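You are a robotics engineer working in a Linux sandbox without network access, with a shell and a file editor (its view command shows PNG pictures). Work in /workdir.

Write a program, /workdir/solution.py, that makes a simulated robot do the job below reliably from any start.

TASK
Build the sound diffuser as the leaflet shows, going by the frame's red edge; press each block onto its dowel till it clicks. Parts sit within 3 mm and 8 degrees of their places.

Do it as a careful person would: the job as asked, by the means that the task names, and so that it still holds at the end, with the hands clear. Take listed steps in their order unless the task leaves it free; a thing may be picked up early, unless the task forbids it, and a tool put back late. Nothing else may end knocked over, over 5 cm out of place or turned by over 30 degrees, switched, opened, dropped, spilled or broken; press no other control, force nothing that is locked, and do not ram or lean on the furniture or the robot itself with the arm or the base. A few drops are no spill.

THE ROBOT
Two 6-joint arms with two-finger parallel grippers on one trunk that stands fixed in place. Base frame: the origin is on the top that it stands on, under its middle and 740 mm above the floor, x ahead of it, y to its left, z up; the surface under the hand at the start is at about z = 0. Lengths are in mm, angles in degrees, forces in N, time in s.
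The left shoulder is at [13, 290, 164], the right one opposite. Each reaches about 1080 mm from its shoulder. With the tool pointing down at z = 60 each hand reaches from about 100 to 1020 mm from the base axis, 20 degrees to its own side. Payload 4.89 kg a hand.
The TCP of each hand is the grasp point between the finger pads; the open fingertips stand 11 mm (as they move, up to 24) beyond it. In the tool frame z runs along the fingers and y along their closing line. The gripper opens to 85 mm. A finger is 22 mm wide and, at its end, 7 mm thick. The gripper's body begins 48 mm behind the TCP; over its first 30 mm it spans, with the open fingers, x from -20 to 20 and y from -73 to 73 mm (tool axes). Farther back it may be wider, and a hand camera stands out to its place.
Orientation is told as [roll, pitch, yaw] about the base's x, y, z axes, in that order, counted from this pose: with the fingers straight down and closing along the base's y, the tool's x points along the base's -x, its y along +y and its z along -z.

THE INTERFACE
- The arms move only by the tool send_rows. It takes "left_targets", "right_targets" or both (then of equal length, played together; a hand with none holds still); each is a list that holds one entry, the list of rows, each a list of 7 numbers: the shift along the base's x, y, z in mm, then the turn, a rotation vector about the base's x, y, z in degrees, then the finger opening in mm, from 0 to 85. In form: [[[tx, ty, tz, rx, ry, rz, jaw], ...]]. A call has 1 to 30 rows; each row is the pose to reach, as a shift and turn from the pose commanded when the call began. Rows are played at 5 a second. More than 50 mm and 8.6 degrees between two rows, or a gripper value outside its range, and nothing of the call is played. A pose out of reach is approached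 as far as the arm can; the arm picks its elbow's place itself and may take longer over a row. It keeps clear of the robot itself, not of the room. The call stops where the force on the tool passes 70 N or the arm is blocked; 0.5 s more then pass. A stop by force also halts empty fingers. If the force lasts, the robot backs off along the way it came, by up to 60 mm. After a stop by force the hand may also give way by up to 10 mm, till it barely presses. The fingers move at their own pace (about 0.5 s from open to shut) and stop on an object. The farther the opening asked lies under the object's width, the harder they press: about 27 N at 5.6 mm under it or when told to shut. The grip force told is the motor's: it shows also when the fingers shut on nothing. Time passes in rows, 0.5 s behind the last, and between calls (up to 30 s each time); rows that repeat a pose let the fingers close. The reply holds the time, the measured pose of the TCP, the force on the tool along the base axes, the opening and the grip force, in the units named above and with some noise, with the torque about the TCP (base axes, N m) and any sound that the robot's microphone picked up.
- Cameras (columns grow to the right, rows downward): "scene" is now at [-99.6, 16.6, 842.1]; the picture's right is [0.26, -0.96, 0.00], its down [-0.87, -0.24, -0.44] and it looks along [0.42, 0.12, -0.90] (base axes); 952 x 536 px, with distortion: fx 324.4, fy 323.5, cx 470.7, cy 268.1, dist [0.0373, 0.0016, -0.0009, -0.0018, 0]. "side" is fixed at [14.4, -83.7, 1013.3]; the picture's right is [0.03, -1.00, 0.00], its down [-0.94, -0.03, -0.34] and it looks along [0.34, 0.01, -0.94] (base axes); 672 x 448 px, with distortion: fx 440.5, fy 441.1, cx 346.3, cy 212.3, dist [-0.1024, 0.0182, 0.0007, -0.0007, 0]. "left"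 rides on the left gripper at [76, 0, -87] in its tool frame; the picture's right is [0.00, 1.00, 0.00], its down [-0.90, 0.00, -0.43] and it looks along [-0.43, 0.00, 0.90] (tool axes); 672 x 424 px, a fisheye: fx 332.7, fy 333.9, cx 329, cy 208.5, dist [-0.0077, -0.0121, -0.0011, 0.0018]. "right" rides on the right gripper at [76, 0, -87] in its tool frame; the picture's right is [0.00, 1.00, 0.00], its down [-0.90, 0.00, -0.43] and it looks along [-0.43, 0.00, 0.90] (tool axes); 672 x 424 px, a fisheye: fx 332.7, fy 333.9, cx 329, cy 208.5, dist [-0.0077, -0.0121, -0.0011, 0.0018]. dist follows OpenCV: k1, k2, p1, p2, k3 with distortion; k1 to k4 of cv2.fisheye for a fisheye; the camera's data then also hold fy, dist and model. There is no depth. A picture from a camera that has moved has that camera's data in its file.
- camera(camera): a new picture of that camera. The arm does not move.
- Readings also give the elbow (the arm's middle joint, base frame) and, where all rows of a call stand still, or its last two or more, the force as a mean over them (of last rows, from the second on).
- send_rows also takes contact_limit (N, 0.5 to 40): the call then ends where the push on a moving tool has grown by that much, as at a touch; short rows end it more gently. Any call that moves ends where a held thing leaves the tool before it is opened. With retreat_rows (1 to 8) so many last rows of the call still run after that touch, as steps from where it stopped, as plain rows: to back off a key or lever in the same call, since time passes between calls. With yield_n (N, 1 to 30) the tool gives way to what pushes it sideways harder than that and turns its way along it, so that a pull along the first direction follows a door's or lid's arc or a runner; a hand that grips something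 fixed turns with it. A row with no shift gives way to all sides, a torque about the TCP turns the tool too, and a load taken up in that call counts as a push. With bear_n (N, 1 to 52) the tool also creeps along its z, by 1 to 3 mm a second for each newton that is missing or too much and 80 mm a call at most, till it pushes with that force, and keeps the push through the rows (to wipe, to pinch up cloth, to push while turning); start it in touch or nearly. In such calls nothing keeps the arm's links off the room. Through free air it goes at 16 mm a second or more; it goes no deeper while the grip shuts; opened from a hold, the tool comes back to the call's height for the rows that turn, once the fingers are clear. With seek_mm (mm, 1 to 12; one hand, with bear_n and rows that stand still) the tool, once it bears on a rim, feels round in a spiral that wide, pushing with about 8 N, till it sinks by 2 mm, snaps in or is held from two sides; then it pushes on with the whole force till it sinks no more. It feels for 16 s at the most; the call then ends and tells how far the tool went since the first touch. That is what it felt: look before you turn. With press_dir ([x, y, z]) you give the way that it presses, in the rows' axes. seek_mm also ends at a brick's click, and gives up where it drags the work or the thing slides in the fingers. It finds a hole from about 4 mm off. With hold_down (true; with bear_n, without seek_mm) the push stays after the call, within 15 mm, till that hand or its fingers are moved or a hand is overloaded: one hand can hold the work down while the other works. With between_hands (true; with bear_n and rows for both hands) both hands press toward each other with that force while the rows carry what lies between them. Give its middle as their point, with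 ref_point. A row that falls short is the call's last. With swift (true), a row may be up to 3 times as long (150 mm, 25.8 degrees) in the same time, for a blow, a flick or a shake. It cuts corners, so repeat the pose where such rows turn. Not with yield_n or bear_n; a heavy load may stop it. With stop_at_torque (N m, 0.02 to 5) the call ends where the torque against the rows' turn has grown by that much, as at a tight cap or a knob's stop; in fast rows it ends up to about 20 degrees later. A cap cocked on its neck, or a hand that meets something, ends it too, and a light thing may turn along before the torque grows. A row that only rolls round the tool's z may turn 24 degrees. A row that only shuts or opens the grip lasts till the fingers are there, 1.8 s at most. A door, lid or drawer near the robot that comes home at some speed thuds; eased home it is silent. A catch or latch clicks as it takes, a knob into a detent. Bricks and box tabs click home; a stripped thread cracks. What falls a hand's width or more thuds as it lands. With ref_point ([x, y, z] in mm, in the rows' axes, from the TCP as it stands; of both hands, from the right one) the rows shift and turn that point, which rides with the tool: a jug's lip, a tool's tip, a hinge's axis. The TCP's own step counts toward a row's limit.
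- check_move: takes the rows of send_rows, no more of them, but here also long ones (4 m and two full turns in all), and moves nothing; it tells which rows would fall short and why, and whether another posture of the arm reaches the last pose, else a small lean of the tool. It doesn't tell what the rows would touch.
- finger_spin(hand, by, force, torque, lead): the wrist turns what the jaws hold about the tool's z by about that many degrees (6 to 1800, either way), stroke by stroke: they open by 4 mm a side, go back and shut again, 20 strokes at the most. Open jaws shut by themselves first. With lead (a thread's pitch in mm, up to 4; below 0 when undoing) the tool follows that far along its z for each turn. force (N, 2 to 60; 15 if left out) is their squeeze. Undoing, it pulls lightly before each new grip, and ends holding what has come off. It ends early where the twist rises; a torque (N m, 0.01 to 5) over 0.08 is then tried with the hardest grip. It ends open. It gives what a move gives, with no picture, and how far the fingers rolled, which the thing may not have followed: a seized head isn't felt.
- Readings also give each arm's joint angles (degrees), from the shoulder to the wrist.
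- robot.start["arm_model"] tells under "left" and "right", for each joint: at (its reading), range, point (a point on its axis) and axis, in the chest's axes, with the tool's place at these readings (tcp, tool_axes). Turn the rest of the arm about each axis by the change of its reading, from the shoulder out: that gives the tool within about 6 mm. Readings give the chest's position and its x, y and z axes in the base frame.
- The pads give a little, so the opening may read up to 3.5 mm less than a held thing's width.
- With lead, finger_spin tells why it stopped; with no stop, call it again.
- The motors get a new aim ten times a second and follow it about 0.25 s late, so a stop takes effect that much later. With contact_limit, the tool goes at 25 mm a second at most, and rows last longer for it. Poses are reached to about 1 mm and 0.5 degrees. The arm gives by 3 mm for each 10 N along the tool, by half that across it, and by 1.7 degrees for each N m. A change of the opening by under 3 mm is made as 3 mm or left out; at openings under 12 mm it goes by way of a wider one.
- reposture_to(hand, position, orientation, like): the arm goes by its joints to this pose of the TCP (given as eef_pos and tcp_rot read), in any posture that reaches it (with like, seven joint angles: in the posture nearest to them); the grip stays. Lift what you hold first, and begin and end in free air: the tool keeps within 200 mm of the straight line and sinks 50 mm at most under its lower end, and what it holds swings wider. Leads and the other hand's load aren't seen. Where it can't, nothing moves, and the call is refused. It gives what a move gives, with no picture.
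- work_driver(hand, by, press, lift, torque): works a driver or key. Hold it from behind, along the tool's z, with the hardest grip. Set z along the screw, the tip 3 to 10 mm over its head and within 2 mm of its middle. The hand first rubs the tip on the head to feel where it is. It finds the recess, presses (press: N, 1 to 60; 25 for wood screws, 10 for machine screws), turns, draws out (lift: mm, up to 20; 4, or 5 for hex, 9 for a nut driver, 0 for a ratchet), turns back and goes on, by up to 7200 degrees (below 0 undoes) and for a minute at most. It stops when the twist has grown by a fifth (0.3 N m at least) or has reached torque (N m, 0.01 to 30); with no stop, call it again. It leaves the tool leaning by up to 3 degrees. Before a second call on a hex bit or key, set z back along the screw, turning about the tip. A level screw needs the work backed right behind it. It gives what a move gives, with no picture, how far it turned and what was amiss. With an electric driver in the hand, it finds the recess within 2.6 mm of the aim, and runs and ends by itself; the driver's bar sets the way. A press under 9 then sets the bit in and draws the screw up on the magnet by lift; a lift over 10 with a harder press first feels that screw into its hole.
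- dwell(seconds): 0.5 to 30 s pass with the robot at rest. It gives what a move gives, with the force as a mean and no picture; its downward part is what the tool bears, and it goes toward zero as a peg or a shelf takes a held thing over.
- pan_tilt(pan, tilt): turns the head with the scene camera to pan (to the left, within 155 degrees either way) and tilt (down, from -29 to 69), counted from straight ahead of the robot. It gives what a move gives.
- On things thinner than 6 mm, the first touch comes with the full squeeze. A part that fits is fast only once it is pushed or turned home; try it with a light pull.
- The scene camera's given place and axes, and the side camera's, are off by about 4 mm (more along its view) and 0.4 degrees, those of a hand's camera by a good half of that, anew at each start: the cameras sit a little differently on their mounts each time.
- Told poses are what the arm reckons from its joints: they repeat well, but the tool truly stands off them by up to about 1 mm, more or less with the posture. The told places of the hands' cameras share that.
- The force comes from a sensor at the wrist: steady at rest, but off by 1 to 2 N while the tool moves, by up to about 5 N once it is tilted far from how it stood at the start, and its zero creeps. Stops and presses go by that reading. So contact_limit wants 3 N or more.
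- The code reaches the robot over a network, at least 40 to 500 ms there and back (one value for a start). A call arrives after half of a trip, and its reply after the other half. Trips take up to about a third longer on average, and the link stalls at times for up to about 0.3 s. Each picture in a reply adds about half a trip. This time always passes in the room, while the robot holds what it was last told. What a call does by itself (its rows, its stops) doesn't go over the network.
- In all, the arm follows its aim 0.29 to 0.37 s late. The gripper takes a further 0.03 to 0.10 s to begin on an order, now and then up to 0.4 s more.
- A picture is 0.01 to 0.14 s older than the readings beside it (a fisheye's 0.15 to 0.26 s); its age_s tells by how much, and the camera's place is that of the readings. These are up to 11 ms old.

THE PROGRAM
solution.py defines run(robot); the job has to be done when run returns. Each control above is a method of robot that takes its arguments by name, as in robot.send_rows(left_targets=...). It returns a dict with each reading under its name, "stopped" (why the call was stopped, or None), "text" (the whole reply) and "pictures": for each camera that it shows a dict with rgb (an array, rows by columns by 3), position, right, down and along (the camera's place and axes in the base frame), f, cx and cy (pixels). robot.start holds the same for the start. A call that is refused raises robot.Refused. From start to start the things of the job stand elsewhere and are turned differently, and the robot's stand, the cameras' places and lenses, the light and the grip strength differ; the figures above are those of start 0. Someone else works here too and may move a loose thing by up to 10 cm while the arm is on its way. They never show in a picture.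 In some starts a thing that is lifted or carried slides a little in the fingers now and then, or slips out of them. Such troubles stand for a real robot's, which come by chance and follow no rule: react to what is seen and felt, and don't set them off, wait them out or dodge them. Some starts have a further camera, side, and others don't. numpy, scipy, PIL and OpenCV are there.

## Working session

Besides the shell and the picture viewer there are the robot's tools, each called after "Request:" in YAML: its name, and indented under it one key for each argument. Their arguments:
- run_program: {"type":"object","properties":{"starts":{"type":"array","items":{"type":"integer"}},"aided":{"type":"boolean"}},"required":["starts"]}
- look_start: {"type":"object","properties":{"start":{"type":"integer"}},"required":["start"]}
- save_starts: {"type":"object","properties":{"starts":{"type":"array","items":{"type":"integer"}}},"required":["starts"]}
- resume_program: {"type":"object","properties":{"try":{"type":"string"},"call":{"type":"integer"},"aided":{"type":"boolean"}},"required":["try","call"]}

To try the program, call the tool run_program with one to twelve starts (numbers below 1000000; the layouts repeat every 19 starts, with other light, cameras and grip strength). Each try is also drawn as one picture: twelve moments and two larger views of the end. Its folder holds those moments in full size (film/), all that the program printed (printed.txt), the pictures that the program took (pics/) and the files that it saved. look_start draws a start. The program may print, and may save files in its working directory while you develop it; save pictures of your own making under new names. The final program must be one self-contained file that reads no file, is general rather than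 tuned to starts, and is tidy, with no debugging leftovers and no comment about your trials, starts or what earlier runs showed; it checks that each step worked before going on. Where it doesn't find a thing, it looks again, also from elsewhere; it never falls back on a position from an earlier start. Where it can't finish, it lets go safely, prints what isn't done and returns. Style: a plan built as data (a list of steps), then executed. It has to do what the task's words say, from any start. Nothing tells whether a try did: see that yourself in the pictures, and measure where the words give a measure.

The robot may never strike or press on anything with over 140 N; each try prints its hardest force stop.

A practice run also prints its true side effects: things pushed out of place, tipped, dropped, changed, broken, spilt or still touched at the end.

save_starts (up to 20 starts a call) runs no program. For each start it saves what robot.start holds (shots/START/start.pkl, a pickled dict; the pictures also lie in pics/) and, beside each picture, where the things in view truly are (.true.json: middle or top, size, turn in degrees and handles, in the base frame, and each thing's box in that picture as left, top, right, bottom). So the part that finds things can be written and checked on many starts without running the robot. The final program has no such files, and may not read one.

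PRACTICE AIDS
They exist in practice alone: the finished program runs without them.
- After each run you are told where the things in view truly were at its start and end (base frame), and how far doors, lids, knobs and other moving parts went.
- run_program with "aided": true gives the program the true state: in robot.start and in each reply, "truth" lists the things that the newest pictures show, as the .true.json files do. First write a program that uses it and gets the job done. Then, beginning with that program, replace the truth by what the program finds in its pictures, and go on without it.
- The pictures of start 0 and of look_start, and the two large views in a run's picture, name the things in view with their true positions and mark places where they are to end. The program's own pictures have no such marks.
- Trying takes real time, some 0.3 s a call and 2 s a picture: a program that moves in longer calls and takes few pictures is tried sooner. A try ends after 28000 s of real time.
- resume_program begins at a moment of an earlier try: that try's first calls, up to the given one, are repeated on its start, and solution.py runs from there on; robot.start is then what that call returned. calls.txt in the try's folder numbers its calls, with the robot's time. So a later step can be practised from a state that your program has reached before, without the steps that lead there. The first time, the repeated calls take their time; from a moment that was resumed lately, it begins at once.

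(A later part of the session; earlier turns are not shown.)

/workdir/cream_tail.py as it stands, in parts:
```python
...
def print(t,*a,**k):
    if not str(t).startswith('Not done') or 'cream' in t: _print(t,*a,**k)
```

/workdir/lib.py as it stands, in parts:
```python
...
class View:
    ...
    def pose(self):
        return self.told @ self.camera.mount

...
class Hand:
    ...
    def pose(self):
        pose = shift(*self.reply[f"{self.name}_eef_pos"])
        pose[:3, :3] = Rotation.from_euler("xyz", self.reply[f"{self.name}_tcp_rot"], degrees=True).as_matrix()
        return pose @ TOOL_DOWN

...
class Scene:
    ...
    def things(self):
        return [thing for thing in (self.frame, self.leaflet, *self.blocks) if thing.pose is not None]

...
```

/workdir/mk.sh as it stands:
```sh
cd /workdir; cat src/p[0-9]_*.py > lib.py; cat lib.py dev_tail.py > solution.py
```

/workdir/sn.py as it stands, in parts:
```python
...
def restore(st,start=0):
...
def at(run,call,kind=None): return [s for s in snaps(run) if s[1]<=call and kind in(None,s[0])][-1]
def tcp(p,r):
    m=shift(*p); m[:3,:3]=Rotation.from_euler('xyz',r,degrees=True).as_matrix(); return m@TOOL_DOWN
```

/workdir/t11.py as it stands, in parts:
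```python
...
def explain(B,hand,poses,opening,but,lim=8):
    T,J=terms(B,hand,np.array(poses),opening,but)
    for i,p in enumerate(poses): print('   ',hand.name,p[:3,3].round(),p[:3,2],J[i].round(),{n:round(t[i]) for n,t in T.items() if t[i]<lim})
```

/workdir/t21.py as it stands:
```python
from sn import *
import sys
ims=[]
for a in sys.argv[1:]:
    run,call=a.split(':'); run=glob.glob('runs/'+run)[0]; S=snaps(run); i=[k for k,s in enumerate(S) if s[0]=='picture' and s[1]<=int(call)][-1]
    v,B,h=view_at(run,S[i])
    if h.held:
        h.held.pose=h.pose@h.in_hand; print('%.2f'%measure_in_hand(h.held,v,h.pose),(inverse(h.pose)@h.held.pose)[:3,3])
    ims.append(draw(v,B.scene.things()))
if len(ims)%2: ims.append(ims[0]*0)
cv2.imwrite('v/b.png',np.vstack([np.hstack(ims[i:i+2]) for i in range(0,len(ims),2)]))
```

```bash
cd /workdir && cat > t34.py <<'E'
from sn import *
from t11 import explain
run='runs/021_start7'
s=at(run,327,'picture'); B=restore(s[2],7); h=B.hands[1]
print(h.joints)
P=[tcp([518.2,-295.3,z],[0.7,59.9,160.5]) for z in(90,68.5,60,48)]
explain(B,h,P,45,h.held,40)
print([(t.name,t.pose[:3,3].round()) for t in B.scene.things()], B.hands[0].joints)
E
python3 t34.py; sed -n '/^329 /,/^342 /p' runs/021_start7/log.txt | cut -c1-160 | grep rows; python3 t21.py 021_start7:327 021_start7:332; ls runs/021_start7/film | head -20
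```

```text
[  56.7   54.7   80.6  189.6  120.9 -159.3]
    left [ 518. -295.   90.] [ 0.81 -0.3  -0.5 ] [  57.   55.   81.  190.  121. -159.] {'hand': 30, 'boards': 30, 'post': 30, 'fore-post': 32, 'wrist-thing': 36}
    left [ 518. -295.   68.] [ 0.81 -0.3  -0.5 ] [  57.   57.   80.  191.  121. -159.] {'hand': 15, 'boards': 30, 'post': 30, 'fore-thing': 24, 'fore-post': 36, 'wrist-thing': 19}
    left [ 518. -295.   60.] [ 0.81 -0.3  -0.5 ] [  57.   58.   80.  192.  121. -159.] {'hand': 8, 'boards': 30, 'post': 30, 'fore-thing': 18, 'fore-post': 38, 'wrist-thing': 12}
    left [ 518. -295.   48.] [ 0.81 -0.3  -0.5 ] [  57.   59.   80.  193.  121. -159.] {'hand': -3, 'boards': 19, 'post': 30, 'fore-thing': 10, 'wrist-thing': 5}
[('frame', array([319.,  39.,   1.])), ('leaflet', array([485.,  54.,   0.])), ('cream block', array([342., -22.,  36.])), ('cream block', array([277.,  58.,  36.])), ('orange block', array([380.,  62.,  50.])), ('orange block', array([300.,  -3.,  50.])), ('teal block', array([297., 100.,  64.])), ('teal block', array([ 327., -209.,   81.])), ('brown block', array([ 401., -221.,   31.])), ('brown block', array([389., 293.,  30.]))] [ 69.9 -22.2  62.1  40.2  89.9   0. ]
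329 t843    rows l 11 {'contact_limit': 4.0} [519.6, -297.3, 60.3] [1.7, 60.6, 161.4] F [-3.4, 4.0, -0.1] gap 44.8  
330 t846    rows l 9  [518.3, -295.2, 207.8] [0.7, 59.9, 160.5] F [-3.7, 3.1, -1.3] gap 44.8  
331 t848    rows l 4  [519.3, -297.1, 220.0] [1.6, 60.0, 161.3] F [-3.4, 3.6, -1.0] gap 44.8  
332 t852    rows l 13  [553.9, -259.9, 91.4] [0.6, 59.9, 160.5] F [-3.6, 3.6, -0.4] gap 44.8  
334 t854    rows l 4  [553.4, -260.0, 67.9] [0.6, 59.9, 160.5] F [-3.5, 3.4, -0.5] gap 44.8  
335 t857    rows l 10 {'contact_limit': 4.0} [553.6, -260.4, 56.5] [0.5, 59.9, 160.4] F [-2.1, 3.3, 1.0] gap 44.8 CONTACT 
337 t859    rows l 2  [553.6, -260.4, 56.6] [0.7, 59.4, 160.6] F [-3.3, 3.3, 0.1] gap 70.0  
338 t862    rows l 6  [496.7, -238.8, 91.4] [0.7, 59.4, 160.6] F [-3.1, 3.4, 0.2] gap 70.0  
339 t865    rows l 10  [496.0, -239.2, 310.4] [0.7, 59.4, 160.6] F [-3.2, 3.5, 0.3] gap 70.0  
340 t870    rows l 22  [512.7, 115.4, 355.6] [24.2, -17.2, -52.7] F [-2.0, 0.6, 0.2] gap 85.1  
341 t876    rows l 23  [299.8, 285.1, 299.7] [0.0, -0.3, 89.8] F [-0.9, -0.4, 0.2] gap 85.1  
343 t881    rows l 16  [279.8, 285.0, 329.5] [-0.2, -0.5, 0.3] F [-1.0, -0.3, -0.3] gap 85.1  
345 t886    rows l 16  [299.9, 284.5, 300.1] [-0.1, -0.4, -89.9] F [-1.0, -0.5, -0.2] gap 85.1  
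347 t890    rows l 10  [300.4, 49.8, 249.9] [-0.1, -0.5, -89.8] F [-1.4, -0.3, -0.1] gap 85.1  
349 t895    rows l 18  [300.2, 49.9, 299.4] [0.0, -0.5, -0.1] F [-0.8, -0.1, -0.2] gap 85.1  
351 t900    rows l 18  [299.7, 50.9, 249.9] [-0.1, -0.5, 89.9] F [-0.9, 0.1, 0.0] gap 85.1  
353 t908    rows l 25  [18.9, 168.0, 603.6] [-0.1, -0.7, -57.4] F [-1.0, 0.0, -0.7] gap 85.1  
354 t909    rows l 4  [-0.0, 192.8, 616.8] [0.1, -0.5, -69.9] F [-1.1, -0.1, -0.3] gap 85.1  
355 t915    rows r 22  [286.7, -171.6, 335.2] [0.1, -0.4, -79.6] F [0.4, -0.5, -0.1] gap 85.1  
356 t917    rows r 4  [300.0, -184.9, 299.8] [0.0, -0.4, -90.3] F [0.1, -0.2, -0.1] gap 85.1  
358 t922    rows r 16  [280.2, -184.4, 330.4] [-0.1, -0.5, -0.3] F [0.3, -0.6, -0.7] gap 85.1  
360 t927    rows r 16  [300.3, -185.1, 299.8] [0.2, 0.0, 89.8] F [0.0, -0.8, -0.7] gap 85.1  
362 t930    rows r 10  [299.9, 50.0, 250.0] [0.2, 0.0, 89.7] F [0.1, -0.5, -0.6] gap 85.1  
364 t936    rows r 18  [299.8, 50.0, 300.1] [-0.1, -0.3, -0.1] F [0.0, -0.4, -0.8] gap 85.1  
366 t941    rows r 18  [300.3, 50.2, 250.4] [0.0, -0.4, -89.9] F [0.1, -0.4, -0.6] gap 85.1  
368 t948    rows r 15  [563.5, -265.9, 169.9] [0.1, -0.7, -20.2] F [0.0, -0.6, -0.4] gap 76.0  
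370 t951    rows r 4  [564.9, -265.6, 167.0] [0.4, -0.1, -20.7] F [-0.1, -0.1, -0.1] gap 76.0  
371 t954    rows r 14 {'contact_limit': 6.0} [566.0, -265.3, 98.0] [0.4, -0.1, -20.7] F [0.3, -0.4, -0.4] gap 76.0  
372 t957    rows r 2  [565.9, -265.4, 98.1] [0.4, -0.1, -20.7] F [0.0, -0.7, -0.3] gap 45.2  
373 t959    rows r 6  [565.5, -265.3, 132.8] [0.4, -0.1, -20.7] F [0.2, -0.9, -1.7] gap 45.2  
375 t965    rows r 21  [360.7, 19.6, 232.3] [0.4, -0.5, -24.8] F [0.0, 0.5, -1.2] gap 45.2  
377 t969    rows r 10 {'contact_limit': 6.0} [361.5, 17.5, 186.0] [0.4, -0.5, -24.8] F [0.4, -0.6, -0.9] gap 45.2  
378 t971    rows r 3  [361.5, 17.4, 185.8] [0.4, -0.5, -25.0] F [0.0, -0.5, -1.6] gap 45.2  
379 t973    rows r 5 {'contact_limit': 5.0} [361.5, 17.2, 177.4] [0.4, -0.6, -25.0] F [0.2, -0.1, -1.5] gap 45.2  
380 t975    rows r 4 {'contact_limit': 6.0} [361.9, 19.5, 158.6] [0.4, -0.5, -25.0] F [0.1, -0.5, -1.4] gap 45.2  
381 t977    rows r 3  [362.0, 19.5, 158.2] [0.4, -0.5, -25.0] F [0.0, -0.4, -1.6] gap 45.2  
382 t979    rows r 5 {'contact_limit': 5.0} [361.9, 19.7, 148.5] [0.4, -0.5, -25.0] F [0.2, 0.2, -1.2] gap 45.2  
383 t980    rows r 3 {'contact_limit': 6.0} [360.4, 19.9, 138.7] [0.4, -0.5, -25.0] F [-0.5, 0.0, -1.3] gap 45.2  
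384 t982    rows r 3  [360.5, 19.8, 138.4] [0.4, -0.5, -25.0] F [0.3, -0.5, -1.4] gap 45.2  
385 t985    rows r 10 {'contact_limit': 12.0} [361.0, 19.5, 125.1] [0.4, -0.7, -25.0] F [0.4, -1.0, -0.9] gap 45.2  
386 t988    rows r 8 {'contact_limit': 7.0} [361.1, 19.5, 114.6] [0.5, -0.6, -25.0] F [1.4, -0.6, 0.8] gap 45.2 CONTACT 
387 t990    rows r 2  [360.1, 19.6, 114.6] [0.5, -0.6, -25.0] F [0.3, -0.3, -0.1] gap 58.0  
388 t992    rows r 5  [360.0, 19.6, 155.5] [0.5, -0.6, -25.0] F [0.1, -0.5, -0.7] gap 58.0  
389 t994    rows r 4  [360.8, 19.5, 149.7] [0.3, -0.2, -25.0] F [0.0, 0.0, -1.0] gap 0.0  
390 t996    rows r 9 {'contact_limit': 6.0} [361.1, 20.0, 136.0] [0.3, -0.1, -25.0] F [-0.4, 0.0, 0.6] gap 0.0 CONTACT 
391 t999    rows r 8 {'bear_n': 25.0} [361.2, 20.0, 134.8] [0.3, -0.2, -25.0] F [-3.2, -7.8, 24.4] gap 0.0  ['heard: snap']
392 t1001    rows r 6  [360.3, 20.1, 184.8] [0.2, -0.5, -25.0] F [-0.3, -0.1, -0.7] gap 85.1  
393 t1003    rows r 4  [360.3, 20.1, 185.8] [0.2, -0.5, -25.0] F [-0.6, -0.1, -0.5] gap 85.1  
394 t1008    rows r 19  [427.1, -123.4, 85.6] [0.2, -25.1, -120.3] F [0.4, -0.1, -2.0] gap 85.1  
396 t1014    rows r 10  [418.8, -183.0, 95.0] [-0.3, -45.4, -111.9] F [0.5, 0.7, -2.3] gap 76.3  
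398 t1017    rows r 4  [419.0, -182.0, 94.9] [-0.3, -45.4, -111.9] F [1.0, 0.5, -2.2] gap 76.3  
399 t1020    rows r 14 {'contact_limit': 6.0} [400.6, -227.7, 46.3] [-0.3, -45.4, -112.0] F [0.6, 1.5, -2.0] gap 76.3  
400 t1022    rows r 2  [400.6, -227.6, 46.6] [-0.4, -45.4, -111.9] F [0.8, 1.4, -1.2] gap 44.8  
401 t1025    rows r 6  [400.3, -227.9, 81.4] [-0.3, -45.4, -111.9] F [-0.1, 1.1, -4.2] gap 44.8  
403 t1032    rows r 26  [509.2, -305.4, 91.2] [-0.2, 44.5, -20.3] F [2.1, -0.6, -3.6] gap 44.8  
405 t1035    rows r 4  [508.9, -305.2, 68.5] [-0.2, 44.6, -20.3] F [1.8, -1.1, -3.3] gap 44.8  
406 t1038    rows r 11 {'contact_limit': 4.0} [508.9, -305.2, 56.1] [-0.2, 44.6, -20.4] F [1.8, -1.3, -2.5] gap 44.8 CONTACT 
408 t1040    rows r 2  [508.9, -305.2, 56.1] [-0.2, 44.6, -20.3] F [2.0, -1.2, -2.5] gap 70.4  
409 t1042    rows r 6  [555.4, -322.6, 106.0] [-0.2, 44.6, -20.3] F [1.8, -0.9, -2.6] gap 70.4  
410 t1046    rows r 11  [494.9, -299.2, 196.6] [0.0, -0.3, -20.6] F [0.0, 0.2, -1.0] gap 76.3  
412 t1049    rows r 4  [495.3, -299.1, 196.7] [0.0, -0.2, -20.6] F [0.4, 0.1, -0.9] gap 76.3  
413 t1053    rows r 15 {'contact_limit': 6.0} [493.9, -299.7, 126.9] [0.0, -0.2, -20.6] F [0.3, -0.2, -0.4] gap 76.3  
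414 t1054    rows r 2  [493.8, -299.7, 127.2] [0.0, -0.2, -20.6] F [-0.5, -0.7, 0.6] gap 45.2  
415 t1057    rows r 6  [494.0, -299.5, 161.7] [0.0, -0.2, -20.6] F [0.1, -0.1, -2.0] gap 45.2  
417 t1064    rows r 23  [338.0, -36.9, 261.2] [0.1, -0.6, 115.1] F [0.3, 0.0, -2.1] gap 45.2  
418 t1065    rows r 3  [327.5, -28.9, 261.2] [0.3, -0.2, 120.5] F [0.6, -0.7, -0.3] gap 56.3  
419 t1067    rows r 2  [327.5, -28.9, 261.2] [0.3, -0.2, 120.4] F [0.5, -1.0, -0.3] gap 30.4  
420 t1068    rows r 2  [327.5, -28.9, 261.2] [0.3, -0.2, 120.4] F [0.5, -1.1, -0.4] gap 58.3  
421 t1070    rows r 5  [327.5, -28.5, 310.4] [0.3, -0.3, 120.4] F [0.5, -0.6, -1.2] gap 58.3  
422 t1076    rows r 22  [315.3, -143.0, 317.8] [0.2, -0.3, -25.4] F [0.3, -0.4, -0.8] gap 85.1  
423 t1080    rows r 12  [300.0, -185.0, 300.0] [0.3, -0.1, -90.1] F [0.3, -0.6, -0.4] gap 85.1  
425 t1084    rows r 16  [280.2, -184.8, 330.0] [0.1, -0.4, -0.1] F [1.1, -0.1, -0.8] gap 85.1  
427 t1089    rows r 16  [299.8, -185.3, 299.7] [0.3, -0.3, 90.0] F [0.2, 0.1, -0.4] gap 85.1  
429 t1093    rows r 10  [300.0, 49.9, 250.0] [0.2, -0.3, 89.9] F [0.1, 0.3, -0.4] gap 85.1  
431 t1099    rows r 18  [300.0, 50.0, 300.0] [0.0, -0.3, 0.0] F [0.7, -0.1, -1.1] gap 85.1  
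433 t1104    rows r 18  [300.2, 50.1, 250.3] [0.0, 0.0, -90.1] F [0.1, -0.2, -0.4] gap 85.1  
435 t1111    rows r 24  [30.4, -167.9, 607.2] [0.3, -0.4, 57.7] F [0.1, -0.1, -0.8] gap 85.1  
436 t1113    rows r 4  [-0.1, -193.3, 616.5] [0.2, -0.5, 69.7] F [0.1, 0.0, -1.2] gap 85.1  
437 t1118    rows l 22  [291.1, 266.0, 336.3] [0.0, -0.4, 79.5] F [-1.5, -0.6, 0.0] gap 85.1  
438 t1120    rows l 4  [300.5, 285.0, 299.7] [0.1, -0.4, 89.8] F [-0.9, -0.4, 0.1] gap 85.1  
440 t1125    rows l 16  [279.8, 285.2, 330.2] [-0.1, -0.7, 0.3] F [-1.3, -0.7, -0.7] gap 85.1  
442 t1130    rows l 16  [300.0, 284.8, 300.4] [0.0, -0.6, -89.9] F [-1.1, -0.5, -0.6] gap 85.1  
444 t1134    rows l 10  [300.0, 49.5, 249.7] [0.0, -0.6, -89.9] F [-1.5, -0.4, -0.4] gap 85.1  
446 t1139    rows l 18  [300.2, 50.0, 299.6] [0.3, -0.6, 0.2] F [-1.1, -0.4, -0.6] gap 85.1  
448 t1144    rows l 18  [299.8, 50.3, 250.0] [0.2, -0.5, 90.2] F [-1.4, -0.8, -1.2] gap 85.1  
450 t1154    rows l 22  [406.9, -87.0, 239.3] [0.2, -0.5, -58.7] F [-1.1, -0.4, -0.2] gap 85.1  
451 t1160    rows l 22  [472.1, -200.3, 75.5] [-0.1, -0.7, -179.9] F [-1.4, -0.7, -0.5] gap 85.1  
453 t1170    rows l 29  [475.2, -101.8, 102.5] [0.4, 29.8, -32.1] F [-1.3, -1.4, -1.5] gap 76.0  
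455 t1172    rows l 4  [475.2, -101.0, 102.3] [0.2, 29.0, -32.2] F [-1.0, -1.9, -1.4] gap 76.0  
456 t1176    rows l 14 {'contact_limit': 6.0} [446.4, -82.6, 41.1] [0.2, 29.0, -32.2] F [-1.2, -1.7, -0.9] gap 76.0  
457 t1178    rows l 2  [446.4, -82.6, 41.3] [0.1, 29.0, -32.3] F [-0.5, -1.5, -0.8] gap 44.8  
458 t1180    rows l 6  [446.6, -82.4, 76.3] [0.2, 29.0, -32.2] F [-0.6, -1.2, -2.7] gap 44.8  
460 t1188    rows l 25  [365.8, -315.1, 108.7] [-0.1, -60.4, -119.8] F [-1.4, 3.1, -1.4] gap 44.8  
462 t1190    rows l 4  [365.6, -316.3, 85.6] [0.2, -60.8, -120.1] F [-1.4, 3.0, -1.5] gap 44.8  
463 t1193    rows l 11 {'contact_limit': 4.0} [365.5, -315.9, 74.1] [0.2, -60.8, -120.1] F [-1.7, 3.3, 0.3] gap 44.8 CONTACT 
465 t1195    rows l 2  [365.4, -315.9, 74.0] [0.2, -60.8, -120.1] F [-1.5, 3.1, -0.6] gap 70.4  
466 t1198    rows l 6  [395.3, -262.9, 108.7] [0.2, -60.8, -120.1] F [-1.4, 2.5, -0.5] gap 70.4  
467 t1203    rows l 20  [355.5, -333.7, 198.3] [0.8, -0.3, 150.0] F [-1.5, -0.8, -1.0] gap 76.3  
469 t1206    rows l 4  [352.1, -334.5, 197.0] [-0.5, 0.0, 150.1] F [-1.7, -0.5, -0.5] gap 76.3  
470 t1210    rows l 15 {'contact_limit': 6.0} [353.4, -334.8, 126.7] [-0.5, 0.0, 150.1] F [-1.6, -0.3, -0.9] gap 76.3  
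471 t1211    rows l 2  [353.4, -334.7, 127.2] [-0.4, 0.0, 150.1] F [-1.8, 0.1, 0.3] gap 44.8  
472 t1214    rows l 6  [353.4, -334.7, 161.5] [-0.5, 0.0, 150.1] F [-1.7, -0.6, -2.6] gap 44.8  
474 t1219    rows l 15  [258.3, 17.7, 260.8] [-0.1, -0.6, 155.3] F [-1.3, -1.2, -2.0] gap 44.8  
476 t1222    rows l 8 {'contact_limit': 6.0} [257.6, 18.4, 221.4] [-0.1, -0.6, 155.3] F [-1.1, -0.1, -1.9] gap 44.8  
477 t1224    rows l 3  [257.3, 17.6, 221.8] [0.2, -0.5, 155.4] F [-1.6, -0.6, -1.8] gap 44.8  
478 t1226    rows l 5 {'contact_limit': 5.0} [257.5, 17.6, 211.4] [0.2, -0.5, 155.3] F [-1.1, 0.0, -2.1] gap 44.8  
479 t1228    rows l 4 {'contact_limit': 6.0} [256.4, 15.7, 193.9] [0.2, -0.4, 155.3] F [-1.5, -0.1, -1.8] gap 44.8  
480 t1230    rows l 3  [256.3, 15.9, 193.4] [0.2, -0.5, 155.6] F [-1.1, -0.3, -1.4] gap 44.8  
481 t1232    rows l 5 {'contact_limit': 5.0} [256.5, 16.6, 184.1] [0.2, -0.5, 155.6] F [-1.0, -0.1, -2.1] gap 44.8  
482 t1233    rows l 3 {'contact_limit': 6.0} [259.2, 16.7, 173.8] [0.2, -0.5, 155.6] F [-1.0, -0.7, -1.7] gap 44.8  
483 t1235    rows l 3  [259.1, 16.8, 173.8] [0.2, -0.5, 155.5] F [-1.7, -0.2, -1.8] gap 44.8  
484 t1238    rows l 10 {'contact_limit': 12.0} [259.0, 17.0, 158.9] [0.2, -0.5, 155.5] F [-1.4, -0.7, -1.4] gap 44.8  
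485 t1241    rows l 7 {'contact_limit': 7.0} [259.1, 17.3, 149.5] [0.2, -0.5, 155.4] F [-1.8, -0.5, 0.3] gap 44.8 CONTACT 
486 t1242    rows l 2  [259.1, 17.3, 149.5] [0.2, -0.5, 155.5] F [-1.1, -0.3, -0.8] gap 58.3  
487 t1244    rows l 5  [258.8, 17.7, 190.5] [0.2, -0.4, 155.5] F [-1.3, -0.3, -1.4] gap 58.3  
488 t1246    rows l 4  [258.6, 16.6, 177.8] [0.2, -0.5, 155.5] F [-1.3, -0.3, -0.7] gap 0.0  
489 t1249    rows l 9 {'contact_limit': 6.0} [258.8, 16.8, 164.8] [0.2, -0.4, 155.5] F [-1.3, -0.4, 0.8] gap 0.0 CONTACT 
490 t1252    rows l 8 {'bear_n': 25.0} [258.6, 16.8, 163.5] [0.2, -0.1, 155.5] F [-6.7, 5.3, 25.0] gap 0.0  ['heard: snap']
491 t1254    rows l 6  [258.0, 17.2, 212.9] [-0.1, -0.6, 155.1] F [-1.5, -0.6, -1.2] gap 85.1  
492 t1256    rows l 4  [258.6, 17.1, 214.7] [-0.3, -0.1, 155.1] F [-1.9, -0.2, -0.9] gap 85.1  
493 t1261    rows l 18  [386.9, 401.5, 83.3] [-0.1, -25.2, -120.2] F [-1.7, 0.6, -1.0] gap 85.1  
495 t1266    rows l 9  [398.8, 332.5, 104.2] [0.0, -30.7, -103.8] F [-1.7, 1.1, -0.4] gap 76.3  
497 t1268    rows l 4  [399.8, 333.3, 104.4] [-0.6, -30.2, -103.4] F [-1.4, 0.8, -1.0] gap 76.3  
498 t1272    rows l 15 {'contact_limit': 6.0} [390.8, 298.6, 43.5] [-0.6, -30.3, -103.4] F [-1.7, 1.7, -0.6] gap 76.0  
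499 t1274    rows l 2  [391.3, 298.8, 43.7] [-0.5, -30.2, -103.6] F [-2.0, 1.6, 3.8] gap 44.8  
500 t1276    rows l 6  [391.1, 298.6, 78.1] [-0.6, -30.2, -103.5] F [-1.4, 1.5, -2.4] gap 44.8  
502 t1284    rows l 26  [332.0, 403.8, 104.5] [-0.2, 60.1, 19.9] F [-0.8, 1.3, -2.7] gap 44.8  
504 t1286    rows l 4  [332.0, 404.1, 81.6] [-0.2, 60.1, 19.9] F [-1.0, 1.3, -2.4] gap 44.8  
505 t1289    rows l 11 {'contact_limit': 4.0} [332.7, 403.6, 69.0] [-0.3, 60.0, 19.8] F [-0.9, 1.4, -1.3] gap 44.8 CONTACT 
507 t1292    rows l 2  [332.7, 403.6, 69.0] [-0.3, 60.1, 19.8] F [-0.7, 1.2, -1.7] gap 70.4  
508 t1294    rows l 6  [389.2, 424.8, 104.2] [-0.3, 59.8, 19.9] F [-1.0, 1.2, -1.8] gap 70.4  
509 t1298    rows l 13  [321.0, 400.1, 196.8] [-0.2, 0.2, 20.3] F [-1.2, 0.0, -1.3] gap 76.3  
511 t1300    rows l 4  [319.8, 400.3, 196.8] [-0.2, 0.3, 19.8] F [-1.4, -0.5, -1.0] gap 76.3  
512 t1304    rows l 15 {'contact_limit': 6.0} [320.3, 400.1, 126.5] [-0.2, 0.3, 19.8] F [-1.5, -0.6, -0.9] gap 76.3  
513 t1306    rows l 2  [320.2, 400.1, 126.4] [-0.3, -0.1, 19.4] F [-1.8, -1.0, -0.1] gap 44.8  
514 t1308    rows l 6  [319.9, 400.0, 160.6] [-0.4, 0.0, 19.4] F [-1.1, -0.2, -2.7] gap 44.8  
516 t1313    rows l 11  [340.1, 79.2, 281.4] [-0.2, -0.4, -20.7] F [-1.5, -0.5, -2.3] gap 44.8  
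517 t1314    rows l 3  [328.3, 55.6, 286.4] [-0.2, -0.4, -22.9] F [-1.2, -0.7, -1.2] gap 56.3  ['heard: thud']
518 t1316    rows l 2  [328.4, 55.1, 286.2] [-0.2, -0.4, -23.4] F [-1.6, -0.2, -0.9] gap 30.4  
519 t1318    rows l 2  [328.4, 55.1, 286.2] [-0.2, -0.4, -23.4] F [-1.6, -0.5, -1.1] gap 58.3  
520 t1320    rows l 4  [328.1, 55.2, 309.7] [-0.2, -0.4, -23.4] F [-1.5, -0.3, -1.2] gap 58.3  
521 t1325    rows l 21  [300.1, 284.9, 299.8] [-0.3, 0.2, 90.2] F [-1.5, -0.1, -0.5] gap 85.1  
523 t1330    rows l 16  [280.5, 284.9, 329.7] [-0.2, 0.0, 0.2] F [-0.9, -0.5, -1.1] gap 85.1  
525 t1335    rows l 16  [299.6, 284.6, 300.1] [-0.1, 0.1, -89.9] F [-1.6, -0.8, -0.9] gap 85.1  
527 t1340    rows l 17  [300.4, 50.4, 300.2] [-0.3, 0.1, 0.1] F [-1.0, 0.0, -1.0] gap 85.1  
529 t1345    rows l 15  [0.3, 193.0, 616.2] [-0.3, -0.1, -70.0] F [-1.2, -0.2, -1.2] gap 85.1  
530 t1350    rows r 22  [287.1, -171.9, 335.4] [0.2, -0.6, -79.8] F [0.3, -0.4, -1.1] gap 85.1  
531 t1352    rows r 4  [300.3, -184.5, 299.7] [0.2, -0.7, -90.4] F [0.2, -0.7, -0.5] gap 85.1  
533 t1357    rows r 16  [279.9, -185.0, 330.4] [-0.1, -0.6, -0.4] F [1.0, -0.6, -1.2] gap 85.1  
535 t1362    rows r 16  [300.1, -185.0, 300.4] [0.2, -0.5, 89.8] F [0.7, -0.3, -0.9] gap 85.1  
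537 t1368    rows r 17  [299.7, 49.7, 299.5] [0.2, -0.6, -0.3] F [0.3, -0.6, -0.3] gap 85.1  
539 t1375    rows r 14  [295.6, 228.2, 84.3] [0.4, -25.5, 59.6] F [0.7, -1.2, 1.3] gap 85.1  
541 t1380    rows r 8  [340.7, 268.5, 103.7] [0.4, -30.8, 52.6] F [0.0, -1.5, 1.5] gap 76.3  
543 t1383    rows r 4  [340.7, 268.4, 104.5] [0.6, -30.1, 52.5] F [-0.2, -1.1, 1.0] gap 76.3  
544 t1387    rows r 14 {'contact_limit': 6.0} [361.0, 295.7, 43.9] [0.6, -30.1, 52.5] F [0.4, -1.1, 1.5] gap 76.3  
545 t1389    rows r 2  [360.9, 295.7, 44.2] [0.5, -30.1, 52.6] F [0.3, -2.0, 2.0] gap 44.8  
546 t1391    rows r 6  [360.8, 295.7, 79.2] [0.6, -30.1, 52.5] F [0.4, -1.1, -0.3] gap 44.8  
548 t1400    rows r 30  [542.5, -265.3, 371.3] [-0.3, 59.2, -0.8] F [2.4, -0.9, -4.8] gap 44.8  
549 t1403    rows r 10  [542.6, -265.5, 104.5] [-0.3, 59.1, -0.8] F [2.7, -0.9, -4.6] gap 44.8  
551 t1405    rows r 4  [548.9, -265.5, 83.3] [0.0, 61.0, -0.5] F [2.5, -0.9, -4.1] gap 44.8  
552 t1408    rows r 10 {'contact_limit': 4.0} [548.4, -265.4, 70.6] [0.0, 61.0, -0.5] F [2.6, -0.3, -2.9] gap 44.8 CONTACT 
554 t1411    rows r 2  [548.4, -265.4, 70.6] [0.0, 61.1, -0.5] F [2.6, -0.4, -3.0] gap 70.0  
555 t1413    rows r 6  [609.9, -265.5, 103.8] [0.0, 61.1, -0.5] F [2.4, -1.0, -3.1] gap 70.0  
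556 t1420    rows r 25  [0.5, -193.4, 616.7] [0.2, -0.5, 69.8] F [0.9, -0.1, -0.7] gap 70.0  
557 t1426    rows l 25  [529.2, -265.0, 195.2] [0.1, -0.1, -90.4] F [-1.4, -0.6, -1.0] gap 76.3  
559 t1428    rows l 4  [530.8, -266.3, 195.8] [-0.4, -0.1, -90.4] F [-1.4, -0.8, -0.6] gap 76.3  
560 t1432    rows l 14 {'contact_limit': 6.0} [530.9, -265.7, 126.2] [-0.4, -0.1, -90.4] F [-1.1, -0.8, -0.6] gap 76.3  
561 t1434    rows l 2  [530.9, -265.6, 126.6] [-0.4, -0.1, -90.4] F [-1.4, -0.4, -0.1] gap 44.8  
562 t1436    rows l 6  [530.9, -265.7, 161.4] [-0.4, -0.1, -90.4] F [-1.3, -0.2, -2.6] gap 44.8  
564 t1442    rows l 21  [341.5, 13.4, 293.2] [-0.2, -0.7, 52.9] F [-1.3, -1.3, -2.1] gap 44.8  
565 t1444    rows l 4  [318.9, 38.8, 289.0] [-0.7, -0.5, 65.3] F [-0.9, -1.2, -2.0] gap 44.8  
567 t1447    rows l 4 {'contact_limit': 6.0} [320.5, 40.5, 273.1] [-0.7, -0.5, 65.3] F [-1.5, -0.7, -1.3] gap 44.8  
568 t1449    rows l 3  [320.5, 40.5, 273.0] [-0.4, -0.4, 65.3] F [-1.1, -0.6, -1.9] gap 44.8  
569 t1451    rows l 5 {'contact_limit': 5.0} [320.4, 40.7, 263.5] [-0.4, -0.4, 65.3] F [-1.3, 0.0, -2.2] gap 44.8  
570 t1452    rows l 4 {'contact_limit': 6.0} [317.2, 39.5, 245.7] [-0.4, -0.5, 65.3] F [-1.5, -0.5, -2.1] gap 44.8  
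571 t1454    rows l 3  [317.2, 39.6, 245.6] [-0.4, -0.4, 65.4] F [-1.3, -0.5, -1.9] gap 44.8  
572 t1456    rows l 6 {'contact_limit': 5.0} [317.0, 39.2, 234.8] [-0.4, -0.4, 65.3] F [-0.9, 1.4, -1.3] gap 44.8  
573 t1458    rows l 4 {'contact_limit': 6.0} [319.5, 40.5, 217.7] [-0.5, -0.2, 65.4] F [-1.4, -0.6, -1.8] gap 44.8  
574 t1460    rows l 3  [319.5, 40.6, 217.3] [-0.5, -0.2, 65.2] F [-1.5, -0.8, -2.6] gap 44.8  
575 t1462    rows l 6 {'contact_limit': 5.0} [319.6, 40.6, 207.3] [-0.5, -0.2, 65.2] F [-1.6, -0.6, -2.3] gap 44.8  
576 t1464    rows l 4 {'contact_limit': 6.0} [319.6, 40.3, 189.7] [-0.5, -0.2, 65.2] F [-1.7, -0.9, -2.0] gap 44.8  
577 t1466    rows l 3  [319.8, 40.5, 188.9] [-0.5, -0.2, 65.2] F [-1.5, -0.7, -1.8] gap 44.8  
578 t1468    rows l 5 {'contact_limit': 5.0} [320.4, 40.5, 179.5] [-0.4, -0.2, 65.2] F [-1.3, -0.6, -1.5] gap 44.8  
579 t1470    rows l 3 {'contact_limit': 6.0} [319.2, 39.0, 169.5] [-0.5, -0.2, 65.2] F [-1.2, -0.2, -1.8] gap 44.8  
580 t1471    rows l 3  [319.2, 38.9, 169.9] [-0.5, -0.3, 65.2] F [-1.0, -0.5, -2.5] gap 44.8  
581 t1475    rows l 10 {'contact_limit': 12.0} [319.5, 39.1, 160.5] [-0.3, -0.4, 65.2] F [-1.8, 0.4, -0.6] gap 44.8 CONTACT 
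582 t1478    rows l 3 {'bear_n': 16.0, 'seek_mm': 3.0} [319.4, 39.8, 142.9] [-0.7, 0.0, 65.2] F [-1.5, 0.9, 0.1] gap 44.8 it sank and bears again, or is held fr
583 t1480    rows l 2  [319.4, 39.8, 142.9] [-0.7, 0.0, 65.2] F [-1.5, -1.0, -0.9] gap 58.3  
584 t1482    rows l 5  [319.0, 39.9, 184.2] [-0.7, 0.0, 65.2] F [-0.9, -0.4, -1.4] gap 58.3  
585 t1484    rows l 7  [319.1, 40.0, 309.9] [-0.7, 0.0, 65.2] F [-1.2, -0.5, -1.1] gap 58.3  
586 t1490    rows l 24  [0.5, 192.5, 616.3] [-0.3, 0.0, -70.0] F [-1.2, -0.8, -1.2] gap 85.1  
0.86 [-0.85  0.67 15.12]
0.86 [-0.85  0.67 15.12]
00_0s.png
01_42s.png
02_100s.png
03_152s.png
04_219s.png
05_356s.png
06_497s.png
07_760s.png
08_895s.png
09_1053s.png
10_1298s.png
11_1491s.png
```

View /workdir/v/b.png

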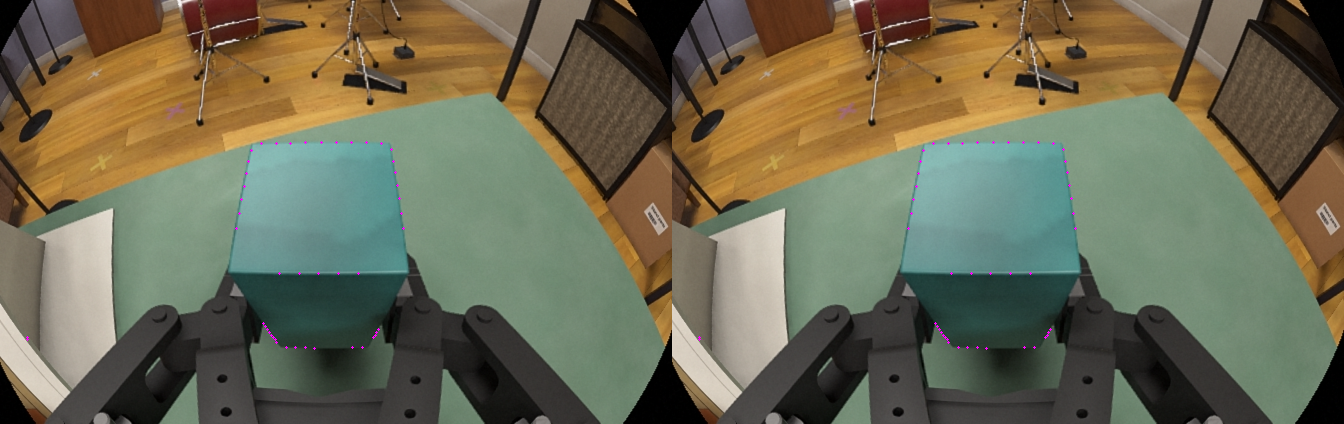

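```bash
cd /workdir && sh mk.sh && cat lib.py - > solution.py <<'E'

def run(robot):
    rows=[[0,0,-2.0*k,0,0,0,30.0] for k in range(1,11)]
    print(robot.check_move(left_targets=[rows])['text'][:900])
    for k in range(7):
        r=robot.send_rows(left_targets=[[[0,0,-2.0,0,0,0,30.0]]*2],contact_limit=4.0)
        print(r['left_eef_pos'],r['left_tcp_rot'],r['left_contact_force'],r['left_joint angles'],r['stopped'],[l for l in r['text'].splitlines() if 'short' in l or 'reach' in l or 'heard' in l])
    robot.pan_tilt(pan=-20,tilt=66)
    robot.camera(camera='scene'); robot.camera(camera='right')
E
sed -n 326,330p runs/021_start7/calls.txt
```

```text
326 836.9 s send_rows
327 837.3 s camera
328 839.7 s send_rows
329 843.0 s send_rows
330 845.9 s send_rows
```

Request:
resume_program:
  try: "021_start7"
  call: 328
  aided: true

```text
start 7: the program ran to its end; ended at 853 s after 11 calls; force stops 0; side effects: df teal1 is still touched; df brown1 is still touched; picture: runs/022_start7/film.png
truly, at the start (base frame, mm): diffuser frame middle [319.0, 40.0, 18.0], turned 66.0 degrees; cream diffuser block middle [313.0, 320.0, 28.0], turned 19.0 degrees; cream diffuser block middle [191.0, -163.0, 26.0], turned 179.0 degrees; orange diffuser block middle [226.0, 235.0, 31.0], turned -50.0 degrees; orange diffuser block middle [209.0, -243.0, 31.0], turned 87.0 degrees; teal diffuser block middle [323.0, 227.0, 56.0], turned -87.0 degrees; teal diffuser block middle [324.0, -209.0, 31.0], turned 149.0 degrees; brown diffuser block middle [389.0, 292.0, 31.0], turned 64.0 degrees; brown diffuser block middle [401.0, -221.0, 31.0], turned 62.0 degrees; diffuser leaflet middle [578.0, 53.0, 133.0], turned -91.0 degrees; second block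 board middle [323.0, -196.0, 4.0], turned -93.0 degrees; first block board middle [319.0, 270.0, 4.0], turned -91.0 degrees
truly, at the end (base frame, mm): diffuser frame middle [319.0, 39.0, 18.0], turned 65.0 degrees; cream diffuser block middle [277.0, 59.0, 35.0], turned 65.0 degrees; cream diffuser block middle [342.0, -22.0, 35.0], turned 65.0 degrees; orange diffuser block middle [381.0, 62.0, 49.0], turned -115.0 degrees; orange diffuser block middle [300.0, -3.0, 49.0], turned -115.0 degrees; teal diffuser block middle [296.0, 101.0, 63.0], turned -24.0 degrees; teal diffuser block middle [531.0, -300.0, 49.0], turned 160.0 degrees; brown diffuser block middle [389.0, 292.0, 31.0], turned 90.0 degrees; brown diffuser block middle [403.0, -221.0, 30.0], turned 39.0 degrees; second block board middle [324.0, -197.0, 4.0], turned -93.0 degrees; diffuser leaflet middle [578.0, 53.0, 133.0], turned -91.0 degrees
every row is in reach
[518.4, -295.1, 66.1] [0.7, 59.9, 160.5] [-3.3, 3.7, -0.5] [56.7, 57.1, 0.0, 80.2, 191.6, 120.9, -159.3] None []
[518.4, -295.3, 63.8] [0.7, 59.9, 160.5] [-3.4, 3.7, -0.6] [56.7, 57.4, 0.0, 80.2, 191.8, 120.9, -159.3] None []
[518.5, -295.1, 62.9] [0.7, 59.9, 160.5] [-3.4, 3.7, -0.5] [56.7, 57.5, 0.0, 80.2, 191.9, 120.9, -159.3] None []
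[518.4, -295.4, 60.4] [0.7, 59.9, 160.5] [-3.6, 3.3, -0.8] [56.7, 57.7, 0.0, 80.1, 192.1, 120.9, -159.3] None []
[518.4, -295.4, 58.3] [0.7, 59.9, 160.5] [-3.5, 3.2, -0.9] [56.7, 57.9, 0.0, 80.0, 192.2, 120.9, -159.3] None []
[518.6, -295.7, 58.4] [0.8, 60.0, 160.6] [-3.4, 3.4, -0.7] [56.7, 58.0, 0.0, 80.0, 192.3, 120.9, -159.3] None []
[519.3, -295.7, 57.8] [1.0, 60.1, 160.8] [-3.6, 3.8, -0.7] [56.6, 58.1, 0.0, 79.9, 192.5, 120.9, -159.3] None []
```

```bash
cd /workdir && ls && wc -l src/*.py && cat mk.sh && cat src/p2_arm.py
```

```text
all4.sh
cam.py
cream_tail.py
dev_tail.py
drop_tail.py
dry.py
e1.py
e10.py
e2.py
e3.py
e4.py
e5.py
e6.py
e7.py
e8.py
e9.py
ed.py
exp_head.py
ih.py
lib.py
log.txt
mk.sh
mkdrop.sh
mkres.py
mont.py
pics
rl.py
rs.py
runs
shots
sn.py
solution.py
src
start0
t1.py
t10.py
t11.py
t12.py
t13.py
t14.py
t15.py
t16.py
t17.py
t18.py
t19.py
t2.py
t20.py
t21.py
t22.py
t23.py
t24.py
t25.py
t26.py
t27.py
t28.py
t29.py
t3.py
t30.py
t31.py
t32.py
t33.py
t34.py
t4.py
t5.py
t6.py
t7.py
t8.py
t9.py
tab.py
tl.py
tones.py
v
x_tail.py
   30 src/p0_head.py
  138 src/p1_geom.py
  110 src/p2_arm.py
  405 src/p3_see.py
  128 src/p4_hand.py
  299 src/p5_find.py
  249 src/p6_plan.py
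  399 src/p7_work.py
 1758 total
cd /workdir; cat src/p[0-9]_*.py > lib.py; cat lib.py dev_tail.py > solution.py
# ---------------------------------------------------------------- the robot's body

UPPER_ARM, FOREARM, WRIST_OFFSET, WRIST_LINK, TOOL_LENGTH = 425.0, 392.2, 134.0, 100.0, 242.0
JOINT_RANGE = np.array([[-100, 160], [-85, 100], [14, 155.5], [-60, 265], [20, 160], [-169, 169]])
PARKED = np.array([70.0, -22.0, 62.0, 40.0, 90.0, 0.0])
HEAD_POST = [span((-130, 75), (-55, 55), (0, 125)), span((-170, 20), (-30, 30), (125, 900))]
# What the fingers close on must stay out of the space between their knuckles (tool frame).
KNUCKLES = span((-12, 12), (-20, 20), (-60, -23.5))


def fingertip(opening):
    """How far the fingertips stand beyond the TCP at this opening."""
    return np.sqrt(57.5 ** 2 - (opening / 2 - 5.7) ** 2) - 33.0


def hand_boxes(opening):
    """Fingers (the first six boxes), body, wrist, camera and cable plug, in the tool frame."""
    half, tip = opening / 2, fingertip(opening)
    boxes = []
    for side in (1, -1):
        boxes += [span((-11, 11), (side * half, side * (half + 7.5)), (tip - 38, tip)),
                  span((-11, 11), (side * half, side * (half + 14)), (tip - 44, tip - 6)),
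                  span((-17, 17), (side * (half - 2), side * (half + 34)), (-60, tip - 41))]
    width = max(half + 34, 70)
    return boxes + [span((-20, 20), (-width, width), (-100, -48)),
                    span((-39, 39), (-39, 39), (-200, -96)),
                    span((38, 101), (-17, 17), (-128, -80)),
                    span((-55, -30), (-18, 18), (-124, -80))]


class Arm:
    """Kinematics of one arm, elbow up. The left arm is the mirror image of the right one."""

    def __init__(self, name, start):
        self.name = name
        self.mirror = np.diag([1.0, 1.0 if name == "right" else -1.0, 1.0, 1.0])
        shoulder = np.add(start["arm_model"][name]["point"][0], start["chest position"])
        self.shoulder = apply(self.mirror, shoulder)

    def links(self, joints):
        """Side direction, elbow, wrist point, wrist direction and tool axes of the unmirrored arm."""
        base, lift, elbow, pitch, roll, spin = np.radians(joints).T[..., None]
        ahead, side = np.cos(base) * X + np.sin(base) * Y, np.cos(base) * Y - np.sin(base) * X

        def along(angle):
            return np.sin(angle) * ahead + np.cos(angle) * Z

        bend = self.shoulder + UPPER_ARM * along(lift)
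        wrist = bend + FOREARM * along(lift + elbow)
        link = along(lift + elbow - pitch + np.pi / 2)
        tool_z = np.sin(roll) * along(lift + elbow - pitch + np.pi) + np.cos(roll) * side
        tool_x = -np.cos(spin) * link - np.sin(spin) * np.cross(tool_z, link)
        return side, bend, wrist, link, np.stack([tool_x, np.cross(tool_z, tool_x), tool_z], -1)

    def poses(self, joints):
        """Tool poses (n, 4, 4) for joint angles (n, 6)."""
        side, _, wrist, link, axes = self.links(joints)
        poses = np.tile(np.eye(4), (len(axes), 1, 1))
        poses[:, :3, :3] = axes
        poses[:, :3, 3] = wrist + WRIST_OFFSET * side + WRIST_LINK * link + TOOL_LENGTH * axes[..., 2]
        return self.mirror @ poses @ self.mirror

    def solve(self, poses):
        """Joint angles (n, 6) for tool poses (n, 4, 4), and by how many degrees each is within easy reach."""
        poses = self.mirror @ np.asarray(poses) @ self.mirror
        tool_x, tool_z = poses[:, :3, 0], poses[:, :3, 2]
        centre = poses[:, :3, 3] - TOOL_LENGTH * tool_z - self.shoulder
        radius = np.maximum(np.hypot(centre[:, 0], centre[:, 1]), WRIST_OFFSET)
        base = np.arctan2(centre[:, 1], centre[:, 0]) - np.arcsin(WRIST_OFFSET / radius)
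        ahead = np.outer(np.cos(base), X) + np.outer(np.sin(base), Y)
        roll = np.arccos(np.clip((tool_z * np.cross(Z, ahead)).sum(1), -1, 1))
        lean = np.arctan2((tool_z * ahead).sum(1), tool_z[:, 2]) % (2 * np.pi) - np.pi / 2
        link = np.sin(lean)[:, None] * ahead + np.outer(np.cos(lean), Z)
        wrist = centre - WRIST_LINK * link
        out, up = (wrist * ahead).sum(1), wrist[:, 2]
        cosine = (out ** 2 + up ** 2 - UPPER_ARM ** 2 - FOREARM ** 2) / (2 * UPPER_ARM * FOREARM)
        elbow = np.arccos(np.clip(cosine, -1, 1))
        lift = np.arctan2(out, up) - np.arctan2(FOREARM * np.sin(elbow), UPPER_ARM + FOREARM * np.cos(elbow))
        spin = np.arctan2(-(tool_x * np.cross(tool_z, link)).sum(1), -(tool_x * link).sum(1))
        joints = np.degrees(np.stack([base, lift, elbow, lift + elbow - lean + np.pi / 2, roll, spin], 1))
        spare = np.minimum(joints - JOINT_RANGE[:, 0], JOINT_RANGE[:, 1] - joints).min(1)
        return joints, np.minimum(spare, (radius - WRIST_OFFSET - 45) / 4)

    def balls(self, joints):
        """Balls (n, balls, 3) and their radii that cover the arm: its root, forearm, wrist and gripper."""
        side, bend, wrist, link, axes = self.links(joints)
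        shoulder = np.broadcast_to(self.shoulder, side.shape)
        knee = wrist + WRIST_OFFSET * side
        head = knee + WRIST_LINK * link

        def chain(*rods):
            centres = [start + (end - start) * k for start, end, _, count in rods
                       for k in np.linspace(0, 1, count)]
            radii = [radius for _, _, radius, count in rods for _ in range(count)]
            return np.stack(centres, 1) * np.diag(self.mirror)[:3], np.array(radii, float)

        return (chain((shoulder - 130 * Z, shoulder + 15 * Z, 72, 4),
                      (shoulder + 75 * side, shoulder + 155 * side, 68, 3),
                      (shoulder + 138 * side, bend + 138 * side, 55, 9)),
                chain((bend + 155 * side, bend, 66, 4), (bend + 7 * side, wrist + 7 * side, 48, 9)),
                chain((wrist - 15 * side, knee, 50, 4), (knee - 20 * link, head, 50, 3),
                      (head - 20 * axes[..., 2], head + 60 * axes[..., 2], 50, 3)),
                chain((head + axes @ [35, 0, 137], head + 222 * axes[..., 2], 80, 2)))

    def all_balls(self, joints):
        """The balls of the whole arm in one posture, and their radii."""
        chains = [(centres[0], radii) for centres, radii in self.balls(joints[None])]
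        return [np.concatenate(part) for part in zip(*chains)]
```

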